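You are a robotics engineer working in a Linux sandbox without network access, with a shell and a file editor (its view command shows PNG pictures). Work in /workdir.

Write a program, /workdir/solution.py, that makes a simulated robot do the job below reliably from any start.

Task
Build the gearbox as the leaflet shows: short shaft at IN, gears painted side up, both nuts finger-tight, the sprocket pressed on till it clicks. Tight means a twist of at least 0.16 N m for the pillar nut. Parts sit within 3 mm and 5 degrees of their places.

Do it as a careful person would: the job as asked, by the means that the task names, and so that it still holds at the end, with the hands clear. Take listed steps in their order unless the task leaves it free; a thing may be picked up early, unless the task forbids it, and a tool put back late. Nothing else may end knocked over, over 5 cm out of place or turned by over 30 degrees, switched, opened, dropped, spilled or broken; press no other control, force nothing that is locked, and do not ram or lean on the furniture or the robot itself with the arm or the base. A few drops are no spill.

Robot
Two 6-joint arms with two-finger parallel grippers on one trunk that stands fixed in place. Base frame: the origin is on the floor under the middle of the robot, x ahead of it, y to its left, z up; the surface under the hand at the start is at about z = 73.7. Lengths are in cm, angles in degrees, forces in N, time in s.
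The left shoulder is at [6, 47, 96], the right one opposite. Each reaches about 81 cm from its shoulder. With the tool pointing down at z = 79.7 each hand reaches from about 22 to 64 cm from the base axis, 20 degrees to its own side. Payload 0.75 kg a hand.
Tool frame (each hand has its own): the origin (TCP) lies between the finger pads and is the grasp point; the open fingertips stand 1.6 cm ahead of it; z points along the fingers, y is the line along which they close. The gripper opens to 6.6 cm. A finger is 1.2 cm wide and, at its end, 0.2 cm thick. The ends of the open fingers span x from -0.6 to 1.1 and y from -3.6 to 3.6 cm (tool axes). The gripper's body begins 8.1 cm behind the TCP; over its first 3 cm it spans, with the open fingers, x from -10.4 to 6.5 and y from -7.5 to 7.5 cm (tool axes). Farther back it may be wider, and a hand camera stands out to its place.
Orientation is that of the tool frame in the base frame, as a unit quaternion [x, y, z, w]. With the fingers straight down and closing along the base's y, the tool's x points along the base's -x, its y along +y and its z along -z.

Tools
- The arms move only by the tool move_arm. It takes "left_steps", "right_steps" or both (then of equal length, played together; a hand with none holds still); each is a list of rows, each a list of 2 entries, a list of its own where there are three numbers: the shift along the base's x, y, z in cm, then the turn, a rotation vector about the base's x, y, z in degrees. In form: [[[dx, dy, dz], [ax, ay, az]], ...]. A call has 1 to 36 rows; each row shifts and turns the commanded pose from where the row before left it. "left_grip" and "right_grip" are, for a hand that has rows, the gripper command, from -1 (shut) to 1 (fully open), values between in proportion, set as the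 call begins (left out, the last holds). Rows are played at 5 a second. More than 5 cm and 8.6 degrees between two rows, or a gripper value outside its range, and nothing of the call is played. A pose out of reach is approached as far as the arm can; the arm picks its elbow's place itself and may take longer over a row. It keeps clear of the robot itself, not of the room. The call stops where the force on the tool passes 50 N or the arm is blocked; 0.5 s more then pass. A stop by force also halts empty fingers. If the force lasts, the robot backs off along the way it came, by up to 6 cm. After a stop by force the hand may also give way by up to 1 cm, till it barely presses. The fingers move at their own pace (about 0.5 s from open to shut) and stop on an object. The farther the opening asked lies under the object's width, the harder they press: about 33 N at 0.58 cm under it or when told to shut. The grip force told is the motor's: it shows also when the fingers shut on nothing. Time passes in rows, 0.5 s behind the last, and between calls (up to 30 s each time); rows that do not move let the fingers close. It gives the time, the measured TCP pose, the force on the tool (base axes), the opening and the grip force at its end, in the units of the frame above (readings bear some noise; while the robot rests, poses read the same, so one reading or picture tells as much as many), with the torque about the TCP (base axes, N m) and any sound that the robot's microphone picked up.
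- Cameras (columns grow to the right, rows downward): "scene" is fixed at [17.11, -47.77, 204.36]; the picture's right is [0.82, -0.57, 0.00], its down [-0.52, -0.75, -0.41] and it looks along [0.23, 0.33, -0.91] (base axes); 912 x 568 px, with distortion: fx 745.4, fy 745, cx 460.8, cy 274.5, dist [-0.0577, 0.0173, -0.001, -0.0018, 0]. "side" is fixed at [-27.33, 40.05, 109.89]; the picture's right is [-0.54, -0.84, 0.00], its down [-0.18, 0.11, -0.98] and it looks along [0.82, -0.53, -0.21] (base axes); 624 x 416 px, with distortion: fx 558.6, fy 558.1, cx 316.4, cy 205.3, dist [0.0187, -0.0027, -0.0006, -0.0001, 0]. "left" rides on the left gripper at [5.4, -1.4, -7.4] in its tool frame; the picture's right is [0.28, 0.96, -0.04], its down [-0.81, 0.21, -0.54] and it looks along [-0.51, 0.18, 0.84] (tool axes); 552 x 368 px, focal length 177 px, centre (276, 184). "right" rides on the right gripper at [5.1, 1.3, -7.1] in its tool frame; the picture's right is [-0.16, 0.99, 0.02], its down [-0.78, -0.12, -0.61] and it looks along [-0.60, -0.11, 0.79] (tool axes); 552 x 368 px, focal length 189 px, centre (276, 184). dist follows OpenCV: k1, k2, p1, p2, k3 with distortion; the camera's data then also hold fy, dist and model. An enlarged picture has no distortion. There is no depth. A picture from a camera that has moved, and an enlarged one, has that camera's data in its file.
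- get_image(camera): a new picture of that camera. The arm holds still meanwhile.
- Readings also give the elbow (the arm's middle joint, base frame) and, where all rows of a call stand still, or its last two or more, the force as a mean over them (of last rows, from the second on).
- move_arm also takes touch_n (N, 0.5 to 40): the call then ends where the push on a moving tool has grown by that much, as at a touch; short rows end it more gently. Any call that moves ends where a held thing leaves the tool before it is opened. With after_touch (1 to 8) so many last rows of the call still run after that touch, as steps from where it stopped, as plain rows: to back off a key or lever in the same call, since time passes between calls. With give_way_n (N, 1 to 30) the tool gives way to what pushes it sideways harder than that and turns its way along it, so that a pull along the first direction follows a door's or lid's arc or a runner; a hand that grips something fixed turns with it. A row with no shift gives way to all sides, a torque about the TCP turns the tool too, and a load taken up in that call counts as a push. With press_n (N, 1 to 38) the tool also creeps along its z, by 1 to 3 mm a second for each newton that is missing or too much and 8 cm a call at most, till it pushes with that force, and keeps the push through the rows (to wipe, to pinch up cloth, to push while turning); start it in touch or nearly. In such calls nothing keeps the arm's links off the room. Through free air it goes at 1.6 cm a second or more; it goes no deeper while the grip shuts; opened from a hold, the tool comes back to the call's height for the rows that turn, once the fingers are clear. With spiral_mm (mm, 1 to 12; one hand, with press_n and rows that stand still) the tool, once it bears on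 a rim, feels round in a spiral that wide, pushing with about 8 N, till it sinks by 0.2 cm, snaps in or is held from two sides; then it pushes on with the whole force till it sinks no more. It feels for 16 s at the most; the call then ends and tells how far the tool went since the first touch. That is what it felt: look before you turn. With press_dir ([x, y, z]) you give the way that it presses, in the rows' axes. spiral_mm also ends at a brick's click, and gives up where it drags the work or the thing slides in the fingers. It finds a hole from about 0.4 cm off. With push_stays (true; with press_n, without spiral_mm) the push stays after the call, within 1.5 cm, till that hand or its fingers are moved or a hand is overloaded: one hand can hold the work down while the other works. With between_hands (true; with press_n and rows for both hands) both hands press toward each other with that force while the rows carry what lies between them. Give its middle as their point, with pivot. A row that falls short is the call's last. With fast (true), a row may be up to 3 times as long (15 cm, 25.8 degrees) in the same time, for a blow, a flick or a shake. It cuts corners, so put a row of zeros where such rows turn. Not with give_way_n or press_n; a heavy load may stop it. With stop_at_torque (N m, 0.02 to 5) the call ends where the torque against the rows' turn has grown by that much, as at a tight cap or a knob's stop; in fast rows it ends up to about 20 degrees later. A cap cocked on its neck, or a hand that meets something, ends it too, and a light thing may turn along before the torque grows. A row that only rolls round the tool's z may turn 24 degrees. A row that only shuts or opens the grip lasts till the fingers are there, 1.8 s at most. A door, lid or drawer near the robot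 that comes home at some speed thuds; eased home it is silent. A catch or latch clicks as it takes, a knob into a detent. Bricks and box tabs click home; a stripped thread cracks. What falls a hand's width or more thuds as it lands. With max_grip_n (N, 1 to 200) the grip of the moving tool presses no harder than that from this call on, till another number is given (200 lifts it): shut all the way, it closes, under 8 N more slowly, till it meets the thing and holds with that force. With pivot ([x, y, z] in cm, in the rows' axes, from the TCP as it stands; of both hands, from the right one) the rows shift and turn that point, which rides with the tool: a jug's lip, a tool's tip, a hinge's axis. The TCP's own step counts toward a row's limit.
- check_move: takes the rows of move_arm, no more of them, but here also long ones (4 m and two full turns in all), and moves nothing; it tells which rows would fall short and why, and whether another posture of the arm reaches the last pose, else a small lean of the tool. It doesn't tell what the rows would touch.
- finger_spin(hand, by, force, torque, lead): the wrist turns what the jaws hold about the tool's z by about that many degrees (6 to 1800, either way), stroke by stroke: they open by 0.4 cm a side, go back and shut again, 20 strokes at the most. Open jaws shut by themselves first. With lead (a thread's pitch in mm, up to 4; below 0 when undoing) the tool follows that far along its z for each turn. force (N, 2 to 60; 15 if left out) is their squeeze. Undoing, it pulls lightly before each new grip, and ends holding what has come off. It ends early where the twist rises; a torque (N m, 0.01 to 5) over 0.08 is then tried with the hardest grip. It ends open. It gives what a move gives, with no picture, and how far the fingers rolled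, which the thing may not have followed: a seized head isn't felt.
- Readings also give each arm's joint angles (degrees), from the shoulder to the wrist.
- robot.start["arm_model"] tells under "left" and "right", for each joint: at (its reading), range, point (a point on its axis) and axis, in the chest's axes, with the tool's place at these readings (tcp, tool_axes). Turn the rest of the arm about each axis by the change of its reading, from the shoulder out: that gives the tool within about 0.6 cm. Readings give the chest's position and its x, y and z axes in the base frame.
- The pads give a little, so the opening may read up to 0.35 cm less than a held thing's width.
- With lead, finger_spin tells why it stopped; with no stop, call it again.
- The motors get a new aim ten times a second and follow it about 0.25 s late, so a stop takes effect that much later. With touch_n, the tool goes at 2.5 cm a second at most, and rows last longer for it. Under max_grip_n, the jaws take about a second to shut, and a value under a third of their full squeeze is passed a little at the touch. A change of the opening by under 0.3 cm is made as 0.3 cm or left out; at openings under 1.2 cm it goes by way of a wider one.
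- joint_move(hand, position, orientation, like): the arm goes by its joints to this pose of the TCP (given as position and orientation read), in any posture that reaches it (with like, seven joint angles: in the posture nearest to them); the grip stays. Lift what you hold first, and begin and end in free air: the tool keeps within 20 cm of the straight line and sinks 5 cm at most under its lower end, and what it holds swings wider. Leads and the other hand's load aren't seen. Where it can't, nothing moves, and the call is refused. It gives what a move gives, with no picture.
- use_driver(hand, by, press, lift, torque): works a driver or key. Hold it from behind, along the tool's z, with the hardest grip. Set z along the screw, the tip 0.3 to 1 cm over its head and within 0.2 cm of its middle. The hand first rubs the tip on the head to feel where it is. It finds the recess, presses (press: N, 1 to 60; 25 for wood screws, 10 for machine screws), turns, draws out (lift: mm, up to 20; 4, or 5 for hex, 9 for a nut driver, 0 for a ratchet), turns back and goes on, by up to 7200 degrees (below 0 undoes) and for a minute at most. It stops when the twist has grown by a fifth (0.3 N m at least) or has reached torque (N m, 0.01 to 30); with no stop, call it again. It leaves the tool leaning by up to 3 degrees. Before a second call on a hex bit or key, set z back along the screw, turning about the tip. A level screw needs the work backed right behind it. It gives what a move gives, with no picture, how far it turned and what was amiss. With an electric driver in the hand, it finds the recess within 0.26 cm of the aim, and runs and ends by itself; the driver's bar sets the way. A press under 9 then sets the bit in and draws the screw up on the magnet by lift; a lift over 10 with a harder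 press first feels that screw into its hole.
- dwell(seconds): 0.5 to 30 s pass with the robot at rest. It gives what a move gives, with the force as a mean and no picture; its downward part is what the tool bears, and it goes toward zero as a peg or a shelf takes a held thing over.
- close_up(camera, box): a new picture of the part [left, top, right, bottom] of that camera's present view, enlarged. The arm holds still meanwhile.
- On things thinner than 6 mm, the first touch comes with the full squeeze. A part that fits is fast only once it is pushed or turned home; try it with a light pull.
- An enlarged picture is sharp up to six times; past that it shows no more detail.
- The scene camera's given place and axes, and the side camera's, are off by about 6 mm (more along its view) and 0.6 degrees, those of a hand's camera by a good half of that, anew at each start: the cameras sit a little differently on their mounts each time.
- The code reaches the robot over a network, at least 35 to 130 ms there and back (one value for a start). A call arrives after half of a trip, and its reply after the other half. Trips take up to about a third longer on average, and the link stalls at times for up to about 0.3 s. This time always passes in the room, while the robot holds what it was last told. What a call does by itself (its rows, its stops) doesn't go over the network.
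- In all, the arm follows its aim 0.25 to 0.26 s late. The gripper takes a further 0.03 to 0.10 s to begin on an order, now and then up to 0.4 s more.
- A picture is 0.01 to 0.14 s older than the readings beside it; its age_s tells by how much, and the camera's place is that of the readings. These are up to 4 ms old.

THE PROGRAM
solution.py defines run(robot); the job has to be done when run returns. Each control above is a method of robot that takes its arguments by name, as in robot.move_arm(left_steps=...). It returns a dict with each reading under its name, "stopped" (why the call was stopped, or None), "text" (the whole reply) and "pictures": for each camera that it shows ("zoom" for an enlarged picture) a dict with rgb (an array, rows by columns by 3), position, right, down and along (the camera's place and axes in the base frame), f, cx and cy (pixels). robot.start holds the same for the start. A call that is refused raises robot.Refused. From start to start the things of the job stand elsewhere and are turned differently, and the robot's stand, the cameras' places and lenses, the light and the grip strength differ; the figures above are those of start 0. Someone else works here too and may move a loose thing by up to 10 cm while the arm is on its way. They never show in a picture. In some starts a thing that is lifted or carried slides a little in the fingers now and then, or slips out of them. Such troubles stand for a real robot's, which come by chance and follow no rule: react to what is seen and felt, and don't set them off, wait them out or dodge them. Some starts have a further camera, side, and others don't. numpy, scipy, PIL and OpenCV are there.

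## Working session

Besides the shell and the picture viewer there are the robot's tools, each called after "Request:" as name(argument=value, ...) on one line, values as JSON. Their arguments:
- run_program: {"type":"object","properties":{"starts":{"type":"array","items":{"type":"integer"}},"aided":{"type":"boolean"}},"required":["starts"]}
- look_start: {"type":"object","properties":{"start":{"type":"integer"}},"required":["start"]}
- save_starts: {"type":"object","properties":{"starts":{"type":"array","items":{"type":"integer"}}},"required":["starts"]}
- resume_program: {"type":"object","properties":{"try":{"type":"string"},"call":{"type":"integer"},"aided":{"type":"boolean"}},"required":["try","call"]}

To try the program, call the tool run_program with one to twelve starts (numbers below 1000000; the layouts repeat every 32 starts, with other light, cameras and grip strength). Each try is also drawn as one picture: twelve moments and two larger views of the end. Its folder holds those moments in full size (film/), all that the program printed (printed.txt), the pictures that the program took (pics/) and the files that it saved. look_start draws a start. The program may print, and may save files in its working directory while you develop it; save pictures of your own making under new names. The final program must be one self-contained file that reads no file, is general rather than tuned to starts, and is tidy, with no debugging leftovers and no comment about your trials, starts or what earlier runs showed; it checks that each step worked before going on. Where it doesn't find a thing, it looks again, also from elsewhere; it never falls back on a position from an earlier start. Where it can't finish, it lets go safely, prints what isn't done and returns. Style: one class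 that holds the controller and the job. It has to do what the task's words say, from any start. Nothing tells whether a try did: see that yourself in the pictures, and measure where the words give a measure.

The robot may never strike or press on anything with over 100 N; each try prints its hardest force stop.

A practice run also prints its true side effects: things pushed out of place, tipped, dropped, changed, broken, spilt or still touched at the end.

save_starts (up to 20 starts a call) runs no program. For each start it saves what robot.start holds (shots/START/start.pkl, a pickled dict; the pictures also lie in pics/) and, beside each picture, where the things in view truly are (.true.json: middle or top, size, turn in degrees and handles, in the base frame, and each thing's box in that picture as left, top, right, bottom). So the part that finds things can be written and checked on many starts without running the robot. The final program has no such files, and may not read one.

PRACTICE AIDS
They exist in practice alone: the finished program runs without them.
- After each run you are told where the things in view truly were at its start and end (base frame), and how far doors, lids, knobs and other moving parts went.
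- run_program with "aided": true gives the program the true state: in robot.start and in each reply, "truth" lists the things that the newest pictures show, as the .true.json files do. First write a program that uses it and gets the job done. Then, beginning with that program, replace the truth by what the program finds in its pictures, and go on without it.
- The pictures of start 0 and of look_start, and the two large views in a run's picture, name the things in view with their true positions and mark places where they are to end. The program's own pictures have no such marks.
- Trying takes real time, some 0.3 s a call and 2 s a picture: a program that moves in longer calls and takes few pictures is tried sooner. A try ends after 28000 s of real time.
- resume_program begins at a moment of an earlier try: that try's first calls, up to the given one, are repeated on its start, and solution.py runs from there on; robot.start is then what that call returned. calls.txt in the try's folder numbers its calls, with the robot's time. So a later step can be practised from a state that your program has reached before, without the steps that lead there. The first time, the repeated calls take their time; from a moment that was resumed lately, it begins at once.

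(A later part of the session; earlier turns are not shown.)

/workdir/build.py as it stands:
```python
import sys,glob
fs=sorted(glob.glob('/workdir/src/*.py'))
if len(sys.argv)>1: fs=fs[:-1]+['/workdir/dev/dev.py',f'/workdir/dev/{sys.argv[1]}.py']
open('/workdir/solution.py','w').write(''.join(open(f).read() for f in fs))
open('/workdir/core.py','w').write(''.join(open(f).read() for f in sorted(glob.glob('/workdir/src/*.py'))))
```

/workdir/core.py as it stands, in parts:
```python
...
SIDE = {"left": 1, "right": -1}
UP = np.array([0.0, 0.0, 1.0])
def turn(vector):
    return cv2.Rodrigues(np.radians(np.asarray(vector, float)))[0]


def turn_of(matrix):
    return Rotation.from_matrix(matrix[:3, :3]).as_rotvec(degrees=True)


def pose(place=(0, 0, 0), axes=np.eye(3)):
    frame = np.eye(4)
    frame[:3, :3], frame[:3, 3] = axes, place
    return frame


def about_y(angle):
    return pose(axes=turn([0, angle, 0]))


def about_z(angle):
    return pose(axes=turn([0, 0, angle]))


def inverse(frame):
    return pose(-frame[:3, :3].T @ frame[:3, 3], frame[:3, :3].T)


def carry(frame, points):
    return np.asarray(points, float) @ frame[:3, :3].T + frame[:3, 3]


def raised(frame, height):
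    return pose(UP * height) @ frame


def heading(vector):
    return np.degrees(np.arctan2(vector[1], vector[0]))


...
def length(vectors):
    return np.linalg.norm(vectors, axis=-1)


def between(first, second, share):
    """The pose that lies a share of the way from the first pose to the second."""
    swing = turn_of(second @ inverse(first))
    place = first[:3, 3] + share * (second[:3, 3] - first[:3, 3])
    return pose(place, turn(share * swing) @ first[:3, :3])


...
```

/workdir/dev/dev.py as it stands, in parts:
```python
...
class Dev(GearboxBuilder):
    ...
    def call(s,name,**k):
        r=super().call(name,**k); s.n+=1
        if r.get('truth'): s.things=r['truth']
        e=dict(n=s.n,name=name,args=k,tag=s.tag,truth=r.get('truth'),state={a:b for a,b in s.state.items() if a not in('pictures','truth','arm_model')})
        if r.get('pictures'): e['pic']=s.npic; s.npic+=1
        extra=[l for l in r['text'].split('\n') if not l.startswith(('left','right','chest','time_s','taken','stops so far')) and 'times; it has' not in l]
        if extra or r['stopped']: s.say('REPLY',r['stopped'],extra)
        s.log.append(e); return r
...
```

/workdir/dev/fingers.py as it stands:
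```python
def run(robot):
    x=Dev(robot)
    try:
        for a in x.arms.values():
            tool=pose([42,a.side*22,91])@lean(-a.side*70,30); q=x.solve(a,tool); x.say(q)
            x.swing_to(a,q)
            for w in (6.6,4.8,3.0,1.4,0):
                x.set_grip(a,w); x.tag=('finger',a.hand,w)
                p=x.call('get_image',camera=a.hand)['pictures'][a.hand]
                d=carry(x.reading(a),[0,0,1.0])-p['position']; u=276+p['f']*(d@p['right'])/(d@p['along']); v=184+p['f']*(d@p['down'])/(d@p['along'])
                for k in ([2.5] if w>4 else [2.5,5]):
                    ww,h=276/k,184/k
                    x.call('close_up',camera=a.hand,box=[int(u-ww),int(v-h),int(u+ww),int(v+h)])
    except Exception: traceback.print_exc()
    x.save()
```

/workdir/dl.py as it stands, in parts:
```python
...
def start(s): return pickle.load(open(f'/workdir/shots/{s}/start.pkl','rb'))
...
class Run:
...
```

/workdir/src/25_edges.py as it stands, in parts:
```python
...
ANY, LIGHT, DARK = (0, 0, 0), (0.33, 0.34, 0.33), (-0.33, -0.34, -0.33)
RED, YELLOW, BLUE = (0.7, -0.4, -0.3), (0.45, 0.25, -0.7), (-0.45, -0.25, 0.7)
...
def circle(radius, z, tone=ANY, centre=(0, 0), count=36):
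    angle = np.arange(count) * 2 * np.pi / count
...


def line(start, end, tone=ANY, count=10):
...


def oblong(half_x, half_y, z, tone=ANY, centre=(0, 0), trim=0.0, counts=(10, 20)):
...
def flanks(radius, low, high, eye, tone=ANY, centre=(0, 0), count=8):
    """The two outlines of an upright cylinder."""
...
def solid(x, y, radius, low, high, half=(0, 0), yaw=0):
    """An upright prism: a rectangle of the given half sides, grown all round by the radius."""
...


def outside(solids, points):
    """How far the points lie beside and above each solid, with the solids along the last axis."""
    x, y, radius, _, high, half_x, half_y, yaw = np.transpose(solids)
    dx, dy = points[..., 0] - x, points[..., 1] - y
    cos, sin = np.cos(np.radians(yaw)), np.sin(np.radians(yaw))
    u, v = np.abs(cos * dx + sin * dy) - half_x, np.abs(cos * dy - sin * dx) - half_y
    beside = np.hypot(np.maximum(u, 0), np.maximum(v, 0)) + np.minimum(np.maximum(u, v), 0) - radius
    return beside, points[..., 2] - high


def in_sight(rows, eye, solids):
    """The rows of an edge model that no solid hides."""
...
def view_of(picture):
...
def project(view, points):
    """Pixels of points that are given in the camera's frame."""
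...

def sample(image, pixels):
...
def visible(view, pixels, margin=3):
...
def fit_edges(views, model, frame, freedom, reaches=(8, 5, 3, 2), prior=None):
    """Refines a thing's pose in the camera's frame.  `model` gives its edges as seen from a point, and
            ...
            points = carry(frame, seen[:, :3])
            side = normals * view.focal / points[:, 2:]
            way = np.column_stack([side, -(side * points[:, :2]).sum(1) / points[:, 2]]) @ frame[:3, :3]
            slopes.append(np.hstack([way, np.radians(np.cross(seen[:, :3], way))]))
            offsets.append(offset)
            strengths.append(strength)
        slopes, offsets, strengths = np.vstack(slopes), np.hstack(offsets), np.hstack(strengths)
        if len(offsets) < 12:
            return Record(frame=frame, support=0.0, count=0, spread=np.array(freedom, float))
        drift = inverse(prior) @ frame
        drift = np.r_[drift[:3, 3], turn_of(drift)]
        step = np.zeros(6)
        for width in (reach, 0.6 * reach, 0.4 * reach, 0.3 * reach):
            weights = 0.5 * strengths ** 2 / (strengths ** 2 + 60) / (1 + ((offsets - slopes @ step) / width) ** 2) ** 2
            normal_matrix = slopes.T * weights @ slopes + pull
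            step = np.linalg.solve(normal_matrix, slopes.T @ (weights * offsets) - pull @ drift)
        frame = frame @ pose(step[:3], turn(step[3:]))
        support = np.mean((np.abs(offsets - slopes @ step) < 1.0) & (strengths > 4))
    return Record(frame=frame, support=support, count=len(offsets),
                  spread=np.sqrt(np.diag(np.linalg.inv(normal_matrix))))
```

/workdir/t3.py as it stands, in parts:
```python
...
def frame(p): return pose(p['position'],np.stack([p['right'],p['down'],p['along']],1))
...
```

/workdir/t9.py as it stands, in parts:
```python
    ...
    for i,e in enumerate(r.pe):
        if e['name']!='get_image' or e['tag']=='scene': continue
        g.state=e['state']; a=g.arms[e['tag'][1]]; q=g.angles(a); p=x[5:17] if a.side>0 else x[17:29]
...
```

View /workdir/tmp/a.png

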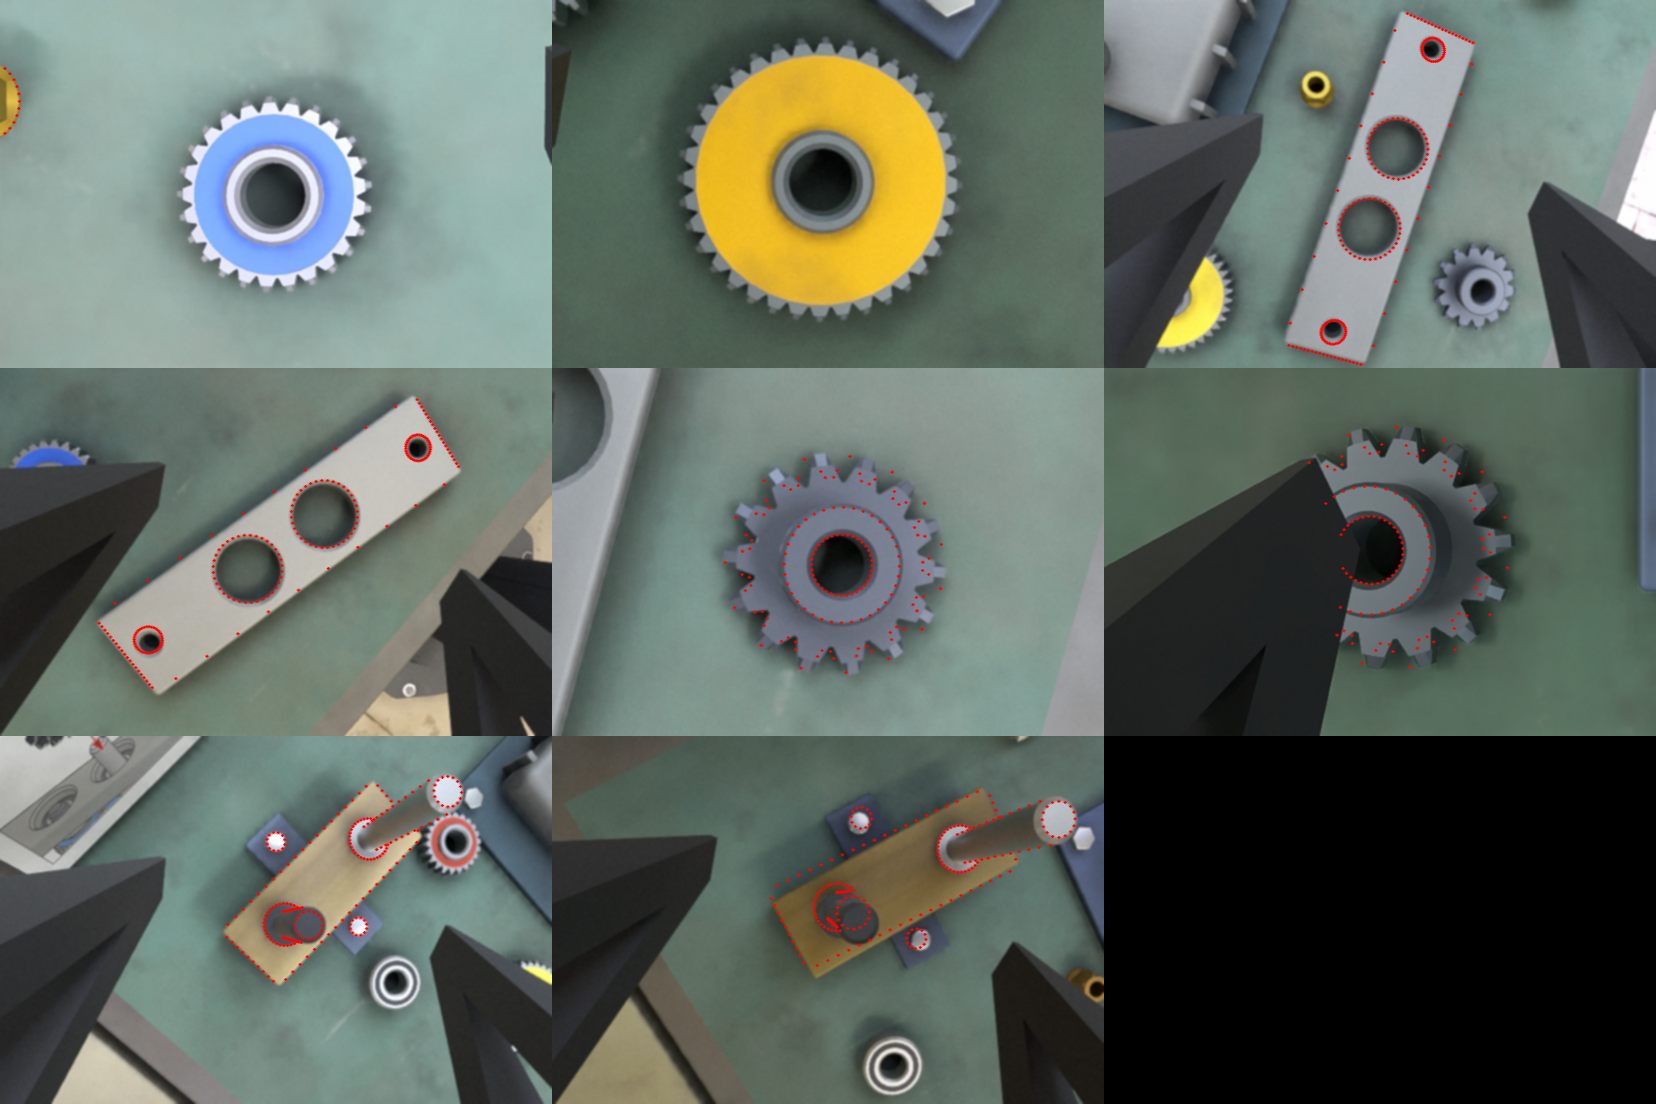

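```bash
cd /workdir
cat > src/30_models.py <<'EOF'

# The kit's measures hold at its largest size; the scale of the kit at hand is measured.  The housing's
# frame lies on the table under its middle, with y pointing to IN.
IN, OUT, STUD = 2.1, -2.1, 7.4
DECK, PILLAR_TOP, STUD_TOP = 3.2, 8.3, 10.7
HOUSING_SOLIDS = [solid(0, 0, 0, 0, 0.5, (5.7, 11.2)), solid(0, 0, 0.5, 0, 2.7, (3.67, 8.29)),
                  solid(0, 0, 0, 0, DECK, (3.7, 8.3))]
HOUSING_SOLIDS += [solid(0, y, 1.09, DECK, PILLAR_TOP - 0.03) for y in (STUD, -STUD)]
HOUSING_SOLIDS += [solid(0, y, 0.38, PILLAR_TOP, STUD_TOP - 0.1) for y in (STUD, -STUD)]
HOUSING_SOLIDS += [solid(x, y, 0.5, 0, 0.95) for x in (4.755, -4.755) for y in (10.255, -10.255)]
RIB_SOLID = solid(0, 0, 0, 0, 2.75, (4.7, 7.7))
HOLDER_SOLIDS = [solid(0, 0, 0, 0, 2.55, (1.8, 5.0)), solid(0, 0, 0, 0, 0.55, (3.7, 1.15))]


def housing_edges(eye):
    rows = [oblong(5.7, 11.2, 0.5, ANY, trim=0.3), oblong(4.17, 8.79, 2.74, LIGHT, trim=0.8)]
    for sign in (1, -1):
        seat, pillar = (0, sign * IN), (0, sign * STUD)
        rows += [circle(0.51, 0.95, LIGHT, (sign * 4.755, y), 12) for y in (10.255, -10.255)]
        rows += [circle(1.485, DECK, YELLOW, seat), circle(0.72, DECK, BLUE, seat, 16),
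                 circle(1.092, 8.28, ANY, pillar, 24), flanks(1.092, DECK, 8.28, eye, ANY, pillar),
                 circle(0.4, 10.6, ANY, pillar, 12), flanks(0.38, 8.3, 10.1, eye, DARK, pillar)]
        for y in np.arange(-3, 4) * 2.5:
            for ends in ([[4.68, -0.1], [4.68, 0.1]], [[4.3, -0.18], [4.55, -0.18]], [[4.55, 0.18], [4.3, 0.18]]):
                rows.append(line(*[(sign * dx, y + sign * dy, 2.75) for dx, dy in ends], LIGHT, 1))
    return np.vstack(rows)


def holder_edges(eye):
    rows = [oblong(1.81, 5.02, 2.55, YELLOW, trim=0.2)]
    for sign in (1, -1):
        rows += [circle(0.95, 2.88, BLUE, (0, sign * 2.8), 16), circle(0.46, 0.57, LIGHT, (sign * 3.0, 0), 12)]
    return np.vstack(rows)


def shaft_kind(name, height):
    def edges(eye):
        return np.vstack([circle(0.95, 2.47), circle(0.45, height, LIGHT, count=24), circle(0.6, height - 0.15),
                          flanks(0.6, 2.5, height - 0.2, eye, count=14), flanks(0.6, 0.2, 2.2, eye, count=4)])
    return Record(name=name, shape="shaft", edges=edges, height=height, width=1.2, nip=height - 1.7, period=0,
                  solids=[solid(0, 0, 0.59, 0, height - 0.15), solid(0, 0, 0.95, 2.2, 2.47)])


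def gear_kind(name, teeth, tone):
    rows = np.vstack([circle(0.07 * teeth - 0.214, 1.11, tone, count=48), circle(0.96, 1.25, np.negative(tone)),
                      circle(0.722, 1.4, DARK, count=24)])
    return Record(name=name, shape="gear", edges=lambda eye: rows, height=1.4, width=0.14 * teeth, nip=0.55,
                  period=0, tone=tone, solids=[solid(0, 0, 0.07 * teeth + 0.12, 0.3, 1.1), solid(0, 0, 0.95, 0, 1.25)])


def bearing_kind():
    rows = np.vstack([circle(1.4, 1.16), circle(1.166, 1.3, DARK), circle(0.904, 1.3, LIGHT),
                      circle(0.62, 1.2, DARK, count=24)])
    return Record(name="bearing", shape="bearing", edges=lambda eye: rows, height=1.3, width=2.8, nip=0.5,
                  period=0, solids=[solid(0, 0, 1.4, 0, 1.16)])


def plate_kind():
    rows = np.vstack([oblong(2.08, 8.56, 1.2, LIGHT, trim=0.2, counts=(8, 30))]
                     + [circle(1.505, 1.2, DARK, (0, y), 30) for y in (IN, OUT)]
                     + [circle(0.585, 1.2, DARK, (0, y), 20) for y in (STUD, -STUD)])
    return Record(name="plate", shape="plate", edges=lambda eye: rows, height=1.2, width=4.2, nip=0.5,
                  period=180, solids=[solid(0, 0, 0, 0, 1.2, (2.1, 8.6))])


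def nut_kind():
    rows = np.vstack([circle(0.622, 1.4, LIGHT), circle(0.397, 1.4, DARK), circle(0.845, 0.1, YELLOW)])
    return Record(name="nut", shape="nut", edges=lambda eye: rows, height=1.4, width=1.5, nip=0.7,
                  period=0, solids=[solid(0, 0, 0.72, 0.3, 1.35), solid(0, 0, 0.84, 0, 0.1)])


def sprocket_kind():
    rows = [circle(0.623, 1.4, DARK), circle(1.171, 1.5, LIGHT)]
    for angle in np.arange(14) * 360 / 14:
        for ends, count in (([[1.75, -0.32, 0.5], [2.05, -0.22, 0.5]], 2), ([[2.32, -0.1, 0.4], [2.32, 0.1, 0.4]], 1),
                            ([[2.05, 0.22, 0.5], [1.75, 0.32, 0.5]], 2)):
            rows.append(line(*carry(about_z(angle), ends), ANY, count))
    rows = np.vstack(rows)
    return Record(name="sprocket", shape="sprocket", edges=lambda eye: rows, height=1.5, width=2.5, nip=0.85,
                  period=360 / 14, solids=[solid(0, 0, 2.3, 0, 0.4), solid(0, 0, 1.25, 0, 1.4)])


def finger_corners(opening, sign, back):
    """A finger's cross-section at some distance from its tip: near outer, near inner, far inner, far outer."""
    near, far = 0.809 + 0.196 * back, -0.186 - 0.353 * back
    inner, outer = sign * (opening / 2 + np.array([-0.011 + 0.098 * back, 0.16 + 0.448 * back]))
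    return np.array([[x, y, 1.634 - back] for x, y in ((near, outer), (near, inner), (far, inner), (far, outer))])


def finger_edges(opening):
    rows = []
    for sign in (1, -1):
        tip, root = finger_corners(opening, sign, 0), finger_corners(opening, sign, 2.5)
        for ends, count in (((root[0], tip[0]), 16), ((tip[1], tip[2]), 6), ((tip[2], root[2]), 16)):
            rows.append(line(*ends[::sign], DARK, count))
    return np.vstack(rows)


def gripper_balls(opening, camera):
    """Balls (x, y, z, radius) in the tool's frame that cover the gripper, with a margin away from the tips."""
    balls = [(*camera, 2.2)]
    for sign in (1, -1):
        for back in (0, 0.5, 1, 1.6, 2.3, 3, 3.8, 4.6, 5.4):
            corners = finger_corners(opening, sign, back)
            balls += [(*point, 0.05 * back) for point in np.vstack([corners, (corners + np.roll(corners, 1, 0)) / 2])]
        balls += [(x, sign * (opening / 2 + 2), z, 1.6) for x in (-1.6, 0, 1.6) for z in (-4.8, -6.8)]
        balls += [(x, sign * y, -9.2, 1.7) for x in (-1.8, 0, 1.8) for y in (0.9, 2.7, 4.6, 6.5)]
        balls += [(x, sign * 1.2, z, 1.7) for x, z in ((-3.5, -11.5), (-6, -12.8), (-8, -12), (-10.1, -10.9),
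                                                       (-10.8, -12.3), (-8.5, -14))]
    balls += [(0, 0, z, 4) for z in (-13, -16.5, -20)]
    return np.array(balls)

EOF
python3 - <<'EOF'
import re
s=open('/workdir/src/25_edges.py').read()
s=s.replace('''def outside(solids, points):''','''def set_up(solids, frame, scale):
    """The solids of a thing, scaled and moved to its pose."""
    moved = np.array(solids) * ([scale] * 7 + [1])
    moved[:, :2] = carry(frame, moved[:, :3] * [1, 1, 0])[:, :2]
    return moved + [0, 0, 0, frame[2, 3], frame[2, 3], 0, 0, heading(frame[:3, 0])]


def outside(solids, points):''')
s=s.replace('''            return Record(frame=frame, support=0.0, count=0, spread=np.array(freedom, float))''','''            return Record(frame=frame, support=0.0, count=0, spread=np.diag(np.square(freedom)))''')
s=s.replace('''    return Record(frame=frame, support=support, count=len(offsets),
                  spread=np.sqrt(np.diag(np.linalg.inv(normal_matrix))))
''','''    return Record(frame=frame, support=support, count=len(offsets), spread=np.linalg.inv(normal_matrix))


def plan_of(views, frame, half, step):
    """The pictures laid onto the xy plane of a frame, as far as `half` from its origin; later ones lie on top."""
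    counts = np.round(np.broadcast_to(half, 2) / step).astype(int)
    grid = np.mgrid[-counts[0]:counts[0] + 1, -counts[1]:counts[1] + 1, :1][..., 0].transpose(1, 2, 0) * step
    image, seen = np.zeros(grid.shape, np.float32), np.zeros(grid.shape[:2], bool)
    for view in views:
        pixels = project(view, carry(frame, grid))
        blur = 0.4 * step * view.focal[0] / max(frame[2, 3], 1)
        inside = visible(view, pixels)
        image[inside] = sample(cv2.GaussianBlur(view.image, (0, 0), blur), pixels)[inside]
        seen |= inside
    seen = ndimage.binary_erosion(seen)
    return Record(image=image, slopes=np.array(np.gradient(image, axis=(0, 1))) * seen[..., None], seen=seen,
                  grid=grid, step=step, eye=inverse(frame)[:3, 3], layers={})


def match_edges(plan, rows):
    """For each place of a plan, the share of the model's edges that show if the model is shifted there."""
    flat = [plan.eye[:2] + (points[:, :2] - plan.eye[:2]) * plan.eye[2] / (plan.eye[2] - points[:, 2:])
            for points in (rows[:, :3], rows[:, :3] + 0.01 * rows[:, 3:6])]
    sectors = np.round((heading((flat[1] - flat[0]).T) + 90) / 15).astype(int) % 24
    total, count = np.zeros((2, *plan.seen.shape), np.float32)
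    for shift, sector, tone in zip(np.round(flat[0] / plan.step).astype(int), sectors, rows[:, 6:9]):
        key = (sector, *tone)
        if key not in plan.layers:
            slopes = (plan.slopes @ tone.astype(np.float32))[..., None] if tone.any() else 0.58 * plan.slopes
            inward = np.tensordot(turn([0, 0, 15 * sector])[:2, 0].astype(np.float32), slopes, 1)
            agreement = (inward * (np.abs(inward) if tone.any() else inward)).sum(-1) / ((slopes ** 2).sum((0, 3)) + 6)
            plan.layers[key] = np.maximum(agreement, 0) ** 2
        source, target = (tuple(slice(max(k, 0), max(size + min(k, 0), 0)) for k, size in zip(way, total.shape))
                          for way in (shift, -shift))
        total[target] += plan.layers[key][source]
        count[target] += plan.seen[source]
    return total / np.maximum(count, 0.6 * len(rows) + 1)
''')
open('/workdir/src/25_edges.py','w').write(s)
EOF
cat > src/40_motion.py <<'EOF'

NIP = np.array([0.25, 0, 1.634])
PARKED = np.array([88, -25, 115, 0, 90, 0.0])


def leaning(place, toward, lean):
    """The tool's pose with its fingertips at a place, pointing down and leaning toward a heading."""
    return pose(place) @ about_z(toward) @ about_y(-lean) @ np.diag([1.0, -1, -1, 1]) @ pose(-NIP)


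class Setback(Exception):
    pass


class GearboxBuilder:
    def __init__(self, robot):
        self.robot = robot
        self.state = robot.start
        self.arms = [self.describe_arm(hand) for hand in SIDE]
        self.housing, self.scale = np.eye(4), 0.965
        self.doubt = np.diag(np.square([1, 1, 1, 1.5, 0.02] + 2 * [0.8, 0.8, 0.8, 2.2, 2.2, 2.2, 0, 0.3, 0.3, 0.3, 0.2, 0]))
        self.fixtures = []
        kinds = [(shaft_kind("short shaft", 8.45), IN, 1.0), (shaft_kind("long shaft", 10.05), OUT, 1.0),
                 (gear_kind("small red gear", 22, RED), IN, 3.5), (gear_kind("large red gear", 38, RED), OUT, 3.5),
                 (gear_kind("large yellow gear", 36, YELLOW), IN, 4.9),
                 (gear_kind("small yellow gear", 24, YELLOW), OUT, 4.9),
                 (gear_kind("small blue gear", 25, BLUE), IN, 6.3), (gear_kind("large blue gear", 35, BLUE), OUT, 6.3),
                 (bearing_kind(), IN, 7.7), (bearing_kind(), OUT, 7.7), (plate_kind(), 0, PILLAR_TOP),
                 (nut_kind(), STUD, 9.5), (nut_kind(), -STUD, 9.5), (sprocket_kind(), OUT, 9.6)]
        self.parts = [Record(**vars(kind), seat=np.array([0, y, z]), frame=None, stage="loose") for kind, y, z in kinds]

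    # ------------------------------------------------------------------ arms

    def call(self, name, **arguments):
        reply = getattr(self.robot, name)(**arguments)
        if "left_position" in reply:
            self.state = reply
        return reply

    def describe_arm(self, hand):
        model = self.robot.start["arm_model"][hand]
        points = np.array(model["point"])
        arm = Record(
            hand=hand, side=SIDE[hand], shoulder=points[1] + self.state["chest position"],
            limits=np.delete(model["range"], 2, 0), upper=length(points[3] - points[1]),
            fore=length(points[5] - points[3]), wrist=length(model["tcp"] - points[5]), crank=11.23,
            errors=np.r_[np.zeros(7), 0.2, np.zeros(4)], bias=np.zeros(6), slack=np.zeros(6), held=None, hold=None)
        arm.mount = inverse(self.reading(arm)) @ view_of(self.robot.start["pictures"][hand]).frame
        angles = self.motors(arm)
        arm.command = self.forward(arm, angles - 0.5 * self.give(arm, angles)[0])
        return arm

    def reading(self, arm):
        axes = Rotation.from_quat(self.state[arm.hand + "_orientation"]).as_matrix()
        return pose(self.state[arm.hand + "_position"], axes)

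    def opening(self, arm):
        return self.state[arm.hand + "_opening"]

    def motors(self, arm):
        solved = self.solve(arm, self.reading(arm))
        return np.delete(self.state[arm.hand + "_joint angles"], 2) if solved is None else solved

    def angles(self, arm):
        """The true joint angles: those of the motors, with the measured errors added."""
        motors = self.motors(arm)
        return motors + arm.errors[:6] + arm.errors[6:] * self.loads(arm, motors)

    def tool(self, arm):
        return self.forward(arm, self.angles(arm))

    @staticmethod
    def links(arm, angles):
        """Frames of the shoulder, elbow, wrist and tool."""
        shoulder = pose(arm.shoulder) @ about_z(-arm.side * angles[0])
        elbow = shoulder @ about_y(angles[1] + arm.crank) @ pose(UP * arm.upper)
        wrist = elbow @ about_y(angles[2] - arm.crank) @ pose(UP * arm.fore) @ about_z(-arm.side * angles[3])
        tool = wrist @ about_y(angles[4]) @ pose(UP * arm.wrist) @ about_z(-arm.side * angles[5])
        return shoulder, elbow, wrist, tool

    def forward(self, arm, angles):
        return self.links(arm, angles)[3]

    @staticmethod
    def solve(arm, tool):
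        """Joint angles that put the tool at a pose, or None beyond reach."""
        wrist = tool[:3, 3] - arm.wrist * tool[:3, 2] - arm.shoulder
        span = length(wrist)
        if not 8 < span < arm.upper + arm.fore:
            return None
        bend = np.arccos((span ** 2 - arm.upper ** 2 - arm.fore ** 2) / (2 * arm.upper * arm.fore))
        rise = np.arccos((span ** 2 + arm.upper ** 2 - arm.fore ** 2) / (2 * arm.upper * span))
        upper, bend = np.degrees([np.arccos(wrist[2] / span) - rise, bend])
        rest = (about_z(heading(wrist)) @ about_y(upper + bend)).T @ tool
        return np.array([-arm.side * heading(wrist), upper - arm.crank, bend + arm.crank,
                         -arm.side * heading(rest[:2, 2]), np.degrees(np.arccos(np.clip(rest[2, 2], -1, 1))),
                         -arm.side * heading([-rest[2, 0], rest[2, 1]])])

    def loads(self, arm, angles):
        """The share of its greatest load that the arm's weight puts on each joint."""
        shoulder, elbow, wrist, tool = self.links(arm, angles)
        upper, fore, hand = (np.cross(UP, b[:3, 3] - a[:3, 3])
                             for a, b in ((shoulder, elbow), (elbow, wrist), (wrist, tool)))
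        return np.array([0, (upper + 0.7 * fore + 0.22 * hand) @ shoulder[:3, 1] / 50,
                         (fore + 0.32 * hand) @ shoulder[:3, 1] / 32,
                         -arm.side * hand @ wrist[:3, 2] / 20, hand @ wrist[:3, 1] / 20, 0])

    def give(self, arm, angles):
        """How far each joint sags under the arm's weight, and the half width of its friction band."""
        loads = self.loads(arm, angles)
        return loads * [0, 1.43, 0.7, 0.4, 0.24, 0], np.array([0.27, 0.2 + 0.67 * abs(loads[1]), 0.35, 0.17, 0.12, 0.25])

    def play(self, arm, path, grip=None, free=True, strain=0, **options):
        """Moves the joints along a path, aiming past it by as much as sag and friction hold them back."""
        previous = self.angles(arm)
        rows = []
        for angles in path:
            sag, band = self.give(arm, angles)
            arm.slack = np.clip(0.5 * arm.slack + (angles - previous) / 0.08, -1, 1)
            previous = angles
            motors = angles - arm.errors[:6] - arm.errors[6:] * self.loads(arm, angles)
            aim = self.forward(arm, motors - sag - arm.bias + band * arm.slack + strain)
            shift, swing = aim[:3, 3] - arm.command[:3, 3], turn_of(aim @ inverse(arm.command))
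            pieces = int(max(length(shift) / 4.8, length(swing) / 8.4)) + 1
            rows += [[(shift / pieces).tolist(), (swing / pieces).tolist()]] * pieces
            arm.command = aim
        if grip is not None:
            options[arm.hand + "_grip"] = float(np.clip(grip / 3.3 - 1, -1, 1))
        for first in range(0, len(rows), 36):
            reply = self.call("move_arm", **{arm.hand + "_steps": rows[first:first + 36]}, **options)
            if reply["stopped"]:
                arm.command = self.reading(arm)
                return reply
        if free:
            miss = self.angles(arm) - previous
            beyond = miss - band * arm.slack - np.clip(miss - band * arm.slack, -band, band)
            arm.bias = arm.bias + 0.5 * np.where(np.abs(arm.slack) > 0.9, miss, beyond)
        return reply

    def swing_to(self, arm, target, **options):
        """Moves by the joints to a set of joint angles."""
        return self.play(arm, self.sweep(self.angles(arm), target), **options)

    @staticmethod
    def sweep(start, end):
        count = int(np.abs(end - start) @ [1.6, 1.4, 1.0, 0.7, 0.7, 0.7] / 7) + 2
        return [start + share * (end - start) for share in np.linspace(0, 1, count + 1)[1:]]

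    def straight(self, arm, start, end, step=1.0):
        count = int(max(length(end[:3, 3] - start[:3, 3]) / step, length(turn_of(end @ inverse(start))) / 5)) + 1
        path = [self.solve(arm, between(start, end, share)) for share in np.linspace(0, 1, count + 1)[1:]]
        if any(angles is None for angles in path):
            raise Setback("a move is out of reach")
        return path

    def slide_to(self, arm, target, step=1.0, **options):
        """Moves the tool along a straight line."""
        return self.play(arm, self.straight(arm, self.tool(arm), target, step), **options)

    def miss(self, arm, target, point=NIP):
        return carry(self.tool(arm), point) - carry(target, point)

    def settle_at(self, arm, target, beside=0.1, above=0.1, point=NIP, tries=5):
        """Corrects the tool's pose in free air until a point that rides with it is where it should be."""
        for _ in range(tries):
            miss = self.miss(arm, target, point)
            if length(miss[:2]) < beside and abs(miss[2]) < above:
                return
            self.slide_to(arm, target)

    def set_grip(self, arm, width, **options):
        options[arm.hand + "_grip"] = float(np.clip(width / 3.3 - 1, -1, 1))
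        return self.call("move_arm", **{arm.hand + "_steps": [[[0, 0, 0], [0, 0, 0]]] * 2}, **options)

EOF
cat > src/45_sight.py <<'EOF'
    # ------------------------------------------------------------------ hand cameras

    def solids(self, skip=None, stages=("loose", "fitted")):
        """The housing and the parts at rest, in the base frame."""
        groups = [set_up(HOUSING_SOLIDS, self.housing, self.scale)]
        groups += [set_up(part.solids, part.frame, self.scale) for part in self.parts
                   if part is not skip and part.stage in stages and part.frame is not None]
        return np.vstack(groups)

    def model_of(self, edges, own=(), frame=None, others=()):
        """The edge model of a thing at true size, less what it or the other solids hide."""
        def model(eye):
            rows = in_sight(edges(eye / self.scale), eye / self.scale, own) * ([self.scale] * 3 + [1] * 6)
            return in_sight(rows, eye, set_up(others, inverse(frame), 1)) if len(others) else rows
        return model

    def snap(self, arm, place=None, radius=3.0):
        """A picture of the hand camera with the fingers masked; enlarged around a place if one is given."""
        if place is None:
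            view = arm.lens = view_of(self.call("get_image", camera=arm.hand)["pictures"][arm.hand])
        else:
            point = carry(inverse(self.tool(arm) @ arm.mount), place)
            size = np.array(arm.lens.usable.shape[::-1])
            half = size * np.clip(arm.lens.focal[1] * radius * length(point) / point[2] ** 2 / size[1], 1 / 12, 1 / 2)
            middle = np.clip(project(arm.lens, point), half, size - half)
            box = [int(edge) for edge in np.r_[middle - half, middle + half]]
            view = view_of(self.call("close_up", camera=arm.hand, box=box)["pictures"]["zoom"])
        view.bare = view.usable.copy()
        opening = self.opening(arm)
        for sign in (1, -1):
            self.blank(view, inverse(arm.mount), [finger_corners(opening, sign, back) for back in (0, 6)])
            self.blank(view, inverse(arm.mount), [[x, sign * (opening / 2 + y), z]
                                                  for x in (-2.5, 3.0) for y in (0.4, 3.0) for z in (-3.2, -5.5)])
        return view

    @staticmethod
    def blank(view, frame, points):
        outline = cv2.convexHull(np.round(project(view, carry(frame, np.reshape(points, (-1, 3))))).astype(np.int32))
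        cv2.fillConvexPoly(view.usable, outline, 0)
        cv2.polylines(view.usable, [outline], True, 0, 9)

    def measure_mount(self, arm):
        """Finds where the camera truly sits on the hand, from the outline of the open fingers."""
        self.snap(arm)
        view = self.snap(arm, carry(self.tool(arm), [0, 0, 1]), 3.6)
        view.usable = view.bare
        rows, prior = finger_edges(self.opening(arm)), inverse(arm.mount)
        shifts = [np.zeros(3), *(0.4 * np.eye(3)), *(-0.4 * np.eye(3))]
        fit = max((fit_edges([view], lambda eye: rows, pose(shift) @ prior, [0.3] * 6, (30, 20, 12, 8, 5, 3, 2), prior)
                   for shift in shifts), key=lambda fit: fit.support)
        self.note("mount", arm.hand, fit.support, (fit.frame @ arm.mount)[:3, 3])
        if fit.support > 0.75:
            arm.mount = inverse(fit.frame)
        return fit.support > 0.75

    def sight_housing(self, arm, views, tries=1):
        """Matches the housing in the pictures and refines the housing's pose, its scale and the arm's errors."""
        model = self.model_of(housing_edges, (), self.housing, self.solids(stages=("fitted",)))
        guess = inverse(self.tool(arm) @ arm.mount) @ self.housing
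        if tries > 1:
            guess = self.search(views[:1], model, guess, 2.7, 3.5, 12.5, 0.2, np.arange(-9, 10, 1.5))[0]
        fit = fit_edges(views[:1], model, guess, [1, 1, 1, 4, 4, 4], (8, 6, 4, 3) if tries > 1 else (4, 3))
        fit = fit_edges(views, model, fit.frame, [1, 1, 1, 4, 4, 4], (3, 2))
        self.note("housing", arm.hand, "%.2f" % fit.support, fit.count, (inverse(guess) @ fit.frame)[:3, 3], turn_of(inverse(guess) @ fit.frame))
        return fit.support > 0.6 and fit.count > 70 and self.learn(arm, fit)

    def learn(self, arm, fit):
        """One step of a Kalman filter over the housing's pose, the kit's scale and the joints' errors."""
        motors = self.motors(arm)
        loads = self.loads(arm, motors)
        own = slice(5, 17) if arm.side > 0 else slice(17, 29)

        def mismatch(change, wobble=np.zeros(6)):
            errors = arm.errors + change[own]
            tool = self.forward(arm, motors + errors[:6] + errors[6:] * loads) @ pose(wobble[:3], turn(wobble[3:]))
            expected = inverse(tool @ arm.mount) @ pose(change[:3]) @ self.housing @ about_z(change[3])
            expected[:3, 3] /= 1 + change[4] / self.scale
            gap = inverse(fit.frame) @ expected
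            return np.r_[gap[:3, 3], turn_of(gap)]

        change = np.zeros(len(self.doubt))
        for _ in range(2):
            gap = mismatch(change)
            slopes = np.array([mismatch(change + nudge) - gap for nudge in 1e-4 * np.eye(len(change))]).T / 1e-4
            shake = np.array([mismatch(change, wobble) - gap for wobble in np.diag([0.025] * 3 + [0.1] * 3)]).T
            expected = slopes @ self.doubt @ slopes.T + shake @ shake.T + 4 * fit.spread
            gain = self.doubt @ slopes.T @ np.linalg.inv(expected)
            gap -= slopes @ change
            change = -gain @ gap
        self.note("learn", "%.1f" % (gap @ np.linalg.solve(expected, gap)), self.housing[:3, 3], "%.4f" % self.scale)
        if gap @ np.linalg.solve(expected, gap) > 150:
            return False
        self.doubt = self.doubt - gain @ expected @ gain.T
        self.doubt[own, own] += np.diag([0.0001] * 3 + [0.0004] * 3 + [0] * 6)
        self.housing = pose(change[:3]) @ self.housing @ about_z(change[3])
        self.scale += change[4]
        arm.errors = arm.errors + change[own]
        return True

    def search(self, views, model, frame, level, reach, size, step, yaws=(0,)):
        """Slides a model over the plane that it stands on; gives the best pose and its score."""
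        plan = plan_of(views, frame @ pose(UP * level), reach + size, step)
        near = length(plan.grid) <= reach
        best = (frame, 0.0)
        for yaw in yaws:
            rows = model(carry(about_z(-yaw), plan.eye + UP * level))
            rows = np.hstack([carry(about_z(yaw), rows[:, :3]) - UP * level, carry(about_z(yaw), rows[:, 3:6]), rows[:, 6:]])
            scores = match_edges(plan, rows) * near
            if scores.max() > best[1]:
                best = (frame @ pose(plan.grid.reshape(-1, 3)[scores.argmax()]) @ about_z(yaw), scores.max())
        return best

    def note(self, *things):
        pass

EOF
cat > src/50_plan.py <<'EOF'
    # ------------------------------------------------------------------ planning

    def obstacles(self, skip=None):
        return np.vstack([self.solids(skip), set_up([RIB_SOLID], self.housing, self.scale), *self.fixtures])

    def clearance(self, balls, tool, obstacles, table=True):
        """The least gap between balls that ride with the tool and the obstacles."""
        points = carry(tool, balls[:, :3])
        beside, above = outside(obstacles, points[:, None])
        gaps = np.hypot(np.maximum(beside, 0), np.maximum(above, 0)) + np.minimum(np.maximum(beside, above), 0)
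        floor = np.where(balls[:, 3] > 0.1, points[:, 2] - self.housing[2, 3], 9)
        return (np.minimum(gaps.min(1), floor) - balls[:, 3]).min()

    def awkwardness(self, arm, tool):
        """A cost that grows as a pose nears the joints' limits, the stretched elbow or the stretched wrist."""
        angles = self.solve(arm, tool)
        if angles is None:
            return np.inf
        motors = angles - arm.errors[:6]
        room = np.r_[motors - np.maximum(arm.limits[:, 0], [-180, -180, 22, -150, 10, -180]), arm.limits[:, 1] - motors]
        return np.inf if room.min() < 4 else np.sum((8 / room) ** 2)

    def rate(self, arm, tools, balls, obstacles):
        """The cost of passing through some poses."""
        cost = max(self.awkwardness(arm, tool) for tool in (tools[0], tools[-1]))
        if cost == np.inf:
            return cost
        gap = min(self.clearance(balls, tool, obstacles) for tool in tools)
        return np.inf if gap < 0 else cost + 0.25 / (gap + 0.12)

    def hover(self, arm, tool, height):
        """The tool raised by a height, and drawn toward the shoulder as far as the reach demands."""
        tool = raised(tool, height)
        wrist = tool[:3, 3] - arm.wrist * tool[:3, 2] - arm.shoulder
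        excess = max(0, length(wrist[:2]) - np.sqrt((arm.upper + arm.fore - 0.8) ** 2 - wrist[2] ** 2))
        return pose(-excess * wrist * [1, 1, 0] / length(wrist[:2])) @ tool

    def travel(self, arm, target, grip=None):
        """Swings the arm to joint angles, by way of raised poses where the direct way is not clear."""
        balls = gripper_balls(max(self.opening(arm), grip or 0), arm.mount[:3, 3])
        if arm.held:
            balls = np.vstack([balls, np.c_[carry(arm.hold, self.outline(arm.held)), np.full(len(self.outline(arm.held)), 0.5)]])
        obstacles = self.obstacles()
        ends = [self.angles(arm), target]
        routes = []
        for lift, tuck in ((0, 0), (4, 0), (8, 0), (8, 10), (14, 10), (14, 25), (25, 35)):
            stops = [ends[0]] + [end + [0, -lift - 0.5 * tuck, tuck, 0, 0, 0] for end in ends if lift] + [target]
            path = [angles for start, end in zip(stops, stops[1:]) for angles in self.sweep(start, end)]
            gaps = [self.clearance(balls, self.forward(arm, angles), obstacles) for angles in ends[:1] + path]
            routes.append((min(gaps), path))
            if min(gaps) >= min(2.0, 0.8 * gaps[0], 0.8 * gaps[-1]):
                break
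        gap, path = max(routes, key=lambda route: route[0])
        self.note("travel", arm.hand, len(routes), "%.1f" % gap, len(path))
        return self.play(arm, path, grip)

    def outline(self, part):
        """Points on the rims of a part's solids."""
        points = []
        for _, _, radius, low, high, half_x, half_y, _ in part.solids:
            for z in (low, high):
                points.append((oblong(half_x, half_y, z, trim=-0.3, counts=(3, 12)) if half_x else circle(radius, z, count=12))[:, :3])
        return np.vstack(points) * self.scale

    def seat_of(self, part):
        return self.housing @ pose(part.seat * self.scale)

    def entry_height(self, part):
        """How far over its seat a part first meets what it goes on or into."""
        tops = {IN: 9.45, OUT: 11.05}
        top = DECK if part.shape == "shaft" else tops.get(part.seat[1], STUD_TOP)
        return (top - part.seat[2]) * self.scale

    def best_grasp(self, arm, part, frame, lean, rise, slack):
        """The cheapest pose for holding a part that stands at a frame, with room to rise straight up."""
        balls = gripper_balls(min(6.6, part.width * self.scale + slack), arm.mount[:3, 3])
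        balls = np.vstack([balls, gripper_balls(part.width * self.scale, arm.mount[:3, 3])])
        obstacles = self.obstacles(part)
        place = carry(frame, UP * part.nip * self.scale)
        headings = heading(frame[:3, 1]) + np.arange(0, 360, 180 if part.shape == "plate" else 4)
        tools = [leaning(place, toward, lean) for toward in headings]
        costs = [self.rate(arm, [raised(tool, height) for height in np.linspace(0, rise, 3)], balls, obstacles)
                 for tool in tools]
        return min(costs), tools[np.argmin(costs)]

    def choose(self, part):
        """The hand and lean that suit both the part's place and its seat."""
        options = []
        for arm in self.arms:
            for lean in (30, 24, 35, 17, 40):
                taking, grasp = self.best_grasp(arm, part, part.frame, lean, 3.0, 1.2)
                if taking < np.inf:
                    fitting, _ = self.best_grasp(arm, part, self.seat_of(part), lean, self.entry_height(part) + 1, 0.6)
                    options.append(Record(cost=taking + 1.5 * fitting + ((lean - 28) / 12) ** 2, arm=arm, lean=lean, grasp=grasp, t=taking, f=fitting))
        return min(options, key=lambda option: option.cost, default=None)

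EOF
cat > t14.py <<'EOF'
from cal import *
import time,sys
HC={0:(53.17,-2.23),1:(48.39,-19.34),5:(43.59,-.76),8:(50.55,-8.44),10:(48.06,.83),14:(52.01,2.95),18:(51.35,0),2:(45.4,12.6),3:(52.7,-3.6),4:(47.2,-1.4),6:(47.7,2),7:(46.1,2.9),9:(47.9,-1.7),11:(45,8.5),12:(42.6,13.4),13:(45.8,-13),15:(47.9,-10.6),16:(52,-6),17:(52.6,13),19:(50.3,-4.8)}
NM={'bearing':'ball bearing','plate':'bearing plate','nut':'pillar nut','sprocket':'chain sprocket'}
def setup(g,T,hc):
    pl=[t for t in T if t['name']=='bearing plate'][0]; g.scale=pl['size'][0]/17.2; z=pl['foot_top_z'][0]; sh=[t for t in T if t['name'] in('short shaft','long shaft')]
    g.housing=pose([*hc,z])@about_z(sh[0]['yaw']+90); T=list(T)
    for p in g.parts:
        c=[t for t in T if t['name']==NM.get(p.name,p.name)]
        if c: T.remove(c[0]); p.frame=pose([*c[0]['centre'][:2],c[0]['foot_top_z'][0]])@about_z(c[0]['yaw']+90)
    g.fixtures=[set_up(HOLDER_SOLIDS,pose([*np.mean([t['centre'][:2] for t in sh],0),z],g.housing[:3,:3]),g.scale)]
if __name__=='__main__':
  for st in (0,8,14):
    r=Run('runs/009_start%d'%st); S=start(st); g=GearboxBuilder(Record(start=S)); setup(g,r.start['truth'],HC[st]); t=time.time()
    for p in g.parts:
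        o=g.choose(p); print(st,p.name,None if o is None else (o.arm.hand,o.lean,'%.1f %.1f'%(o.t,o.f),g.solve(o.arm,o.grasp).round(),g.solve(o.arm,g.best_grasp(o.arm,p,g.seat_of(p),o.lean,g.entry_height(p)+1,.6)[1])))
        p.frame=g.seat_of(p); p.stage='fitted'
    print(time.time()-t)
EOF
python3 build.py; python3 t14.py | sed 's/array//g'
```

```text
0 short shaft ('left', 30, '0.3 0.7', ([ 19.,  43.,  76.,  34.,  48., 104.]), ([  49.42,   54.62,   52.69,  -17.79,   46.75, -144.32]))
0 long shaft ('left', 35, '0.3 0.9', ([ 23.,  44.,  73.,  38.,  44., 109.]), ([ 43.78,  57.76,  45.54,  15.68,  44.31, 152.71]))
0 small red gear ('left', 30, '2.5 1.6', ([  40.,   49.,   78.,  -19.,   25., -149.]), ([ 39.11,  61.3 ,  46.31,  24.33,  51.12, 128.26]))
0 large red gear ('right', 30, '0.3 0.9', ([35., 43., 92., 40., 51., 66.]), ([ 34.43,  57.23,  54.52,  29.36,  51.98, 114.4 ]))
0 large yellow gear ('left', 30, '0.3 0.9', ([30., 45., 87., 42., 45., 81.]), ([ 40.36,  57.44,  51.42,  20.53,  46.6 , 138.42]))
0 small yellow gear ('right', 30, '0.3 1.0', ([ 52.,  44.,  89., -42.,  46., -77.]), ([ 33.96,  57.57,  51.17,  29.37,  56.67, 111.73]))
0 small blue gear ('right', 35, '0.5 1.0', ([ 16.,  52.,  74.,  44.,  34., 105.]), ([ 36.72,  58.01,  49.7 ,  32.8 ,  52.21, 115.88]))
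0 large blue gear ('right', 30, '0.3 0.6', ([16., 40., 98., 40., 51., 59.]), ([ 34.95,  53.27,  57.05,  27.5 ,  51.23, 120.01]))
0 bearing ('left', 30, '0.4 0.9', ([ 43.,  45.,  87., -42.,  40., -89.]), ([ 41.05,  54.17,  52.72,  17.41,  47.01, 145.08]))
0 bearing ('right', 30, '0.3 0.7', ([ 7., 44., 90., 42., 46., 75.]), ([  47.72,   49.27,   62.33,  -23.53,   45.5 , -132.05]))
0 plate ('right', 35, '0.8 1.2', ([47., 54., 71., 44., 41., 98.]), ([ 33.53,  60.49,  41.13,  34.35,  65.42, 105.49]))
0 nut ('right', 35, '0.5 1.2', ([ 21.,  53.,  73.,  43.,  35., 106.]), ([ 44.49,  56.28,  46.88,  16.57,  44.79, 151.04]))
0 nut ('right', 30, '0.5 0.8', ([  58.,   53.,   70.,  -32.,   37., -119.]), ([ 31.38,  43.3 ,  69.96,  27.13,  46.73, 123.07]))
0 sprocket ('right', 30, '0.4 0.6', ([ 55.,  50.,  75.,  36.,  38., 109.]), ([ 36.81,  46.97,  62.47,  21.51,  46.59, 136.25]))
11.223235607147217
8 short shaft ('left', 35, '0.5 1.0', ([ 27.,  52.,  60.,  27.,  40., 134.]), ([  53.61,   59.27,   44.95,  -16.96,   43.81, -150.46]))
8 long shaft ('left', 40, '0.5 1.7', ([ 32.,  53.,  58.,  28.,  35., 137.]), ([  55.16,   61.78,   39.25,  -13.96,   40.69, -158.38]))
8 small red gear ('left', 40, '0.4 2.6', ([23., 45., 92., 60., 44., 66.]), ([  56.73,   63.84,   45.09,  -34.06,   42.09, -124.5 ]))
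8 large red gear ('right', 30, '0.4 0.6', ([ 54.,  38., 101., -47.,  41., -71.]), ([30.41, 45.27, 78.19, 36.18, 44.99, 99.94]))
8 large yellow gear ('right', 30, '0.3 0.5', ([ 12.,  33., 112.,  24.,  59.,  28.]), ([ 34.74,  46.63,  72.48,  30.93,  42.76, 116.09]))
8 small yellow gear ('right', 30, '0.3 0.6', ([ 16.,  39., 100.,  39.,  52.,  56.]), ([ 30.92,  42.74,  80.22,  35.18,  43.2 , 104.78]))
8 small blue gear ('left', 35, '0.4 1.4', ([30., 50., 78., 44., 54., 72.]), ([  53.61,   60.  ,   45.18,  -17.26,   42.89, -150.05]))
8 large blue gear ('right', 30, '0.3 0.4', ([  0.,  39., 101.,  38.,  53.,  54.]), ([ 30.41,  42.4 ,  77.89,  34.43,  47.58, 102.48]))
8 bearing ('right', 30, '0.3 0.6', ([-14.,  39., 100.,  41.,  50.,  60.]), ([ 34.74,  44.04,  71.92,  29.3 ,  45.49, 118.37]))
8 bearing ('left', 40, '0.5 3.3', ([24., 50., 81., 58., 36., 84.]), ([ 48.54,  64.18,  36.59,  19.34,  42.72, 149.59]))
8 plate ('right', 30, '2.0 0.4', ([ 60.,  51.,  75.,   8.,  25., 168.]), ([ 33.16,  40.84,  76.83,  30.66,  44.71, 115.43]))
8 nut ('left', 30, '0.6 1.0', ([ 37.,  54.,  67.,  30.,  39., 120.]), ([ 42.36,  53.16,  50.36,  16.91,  50.43, 145.56]))
8 nut ('left', 30, '0.3 inf', ([ 22.,  38., 101.,  39.,  52.,  55.]), None)
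8 sprocket ('right', 30, '0.3 0.5', ([ 22.,  37., 104.,  38.,  53.,  51.]), ([ 30.41,  39.09,  76.78,  32.34,  51.27, 105.68]))
12.46152400970459
14 short shaft ('left', 30, '0.3 0.4', ([ 18.,  48.,  66.,  25.,  44., 129.]), ([  48.44,   47.18,   65.83,  -25.76,   45.65, -126.86]))
14 long shaft ('left', 30, '0.3 0.4', ([ 23.,  49.,  61.,  23.,  48., 132.]), ([  50.52,   49.48,   58.22,  -21.09,   48.33, -136.71]))
14 small red gear ('left', 35, '0.4 0.7', ([22., 47., 85., 50., 41., 83.]), ([  48.74,   48.43,   73.31,  -36.07,   33.72, -119.19]))
14 large red gear ('right', 30, '0.3 0.9', ([29., 43., 90., 42., 46., 77.]), ([ 42.65,  55.64,  56.5 ,  17.48,  41.28, 146.18]))
14 large yellow gear ('right', 35, '0.3 1.2', ([14., 43., 94., 49., 48., 66.]), ([ 45.19,  59.67,  47.73,  15.04,  39.75, 154.43]))
14 small yellow gear ('right', 30, '1.1 0.9', ([ 33.,  59.,  57.,  16.,  37., 149.]), ([ 41.27,  56.19,  52.62,  21.56,  47.36, 135.91]))
14 small blue gear ('left', 30, '0.3 0.7', ([14., 42., 92., 41., 49., 70.]), ([  46.31,   45.57,   70.82,  -19.75,   37.53, -142.74]))
14 large blue gear ('right', 30, '0.3 0.7', ([ 41.,  38., 100.,  40.,  51.,  58.]), ([ 41.94,  53.96,  54.31,  18.98,  46.33, 141.86]))
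14 bearing ('right', 35, '0.4 1.3', ([ 6., 45., 90., 50., 44., 74.]), ([ 43.57,  59.47,  42.84,  20.28,  47.43, 143.81]))
14 bearing ('left', 30, '0.5 0.7', ([  60.,   52.,   72.,  -33.,   38., -114.]), ([ 39.8 ,  50.75,  58.  ,  22.24,  47.94, 134.2 ]))
14 plate ('left', 35, '0.3 1.0', ([41., 40., 99., 56., 40., 69.]), ([ 33.12,  58.74,  43.18,  35.19,  68.2 , 100.58]))
14 nut ('left', 30, '0.3 0.7', ([ 18.,  35., 108.,  32.,  57.,  40.]), ([ 30.13,  42.3 ,  70.25,  28.92,  50.06, 116.72]))
14 nut None
14 sprocket ('left', 30, '0.3 0.6', ([ 54.,  43.,  89., -42.,  40., -89.]), ([ 40.48,  48.05,  58.82,  19.33,  48.11, 140.69]))
15.362022638320923
```

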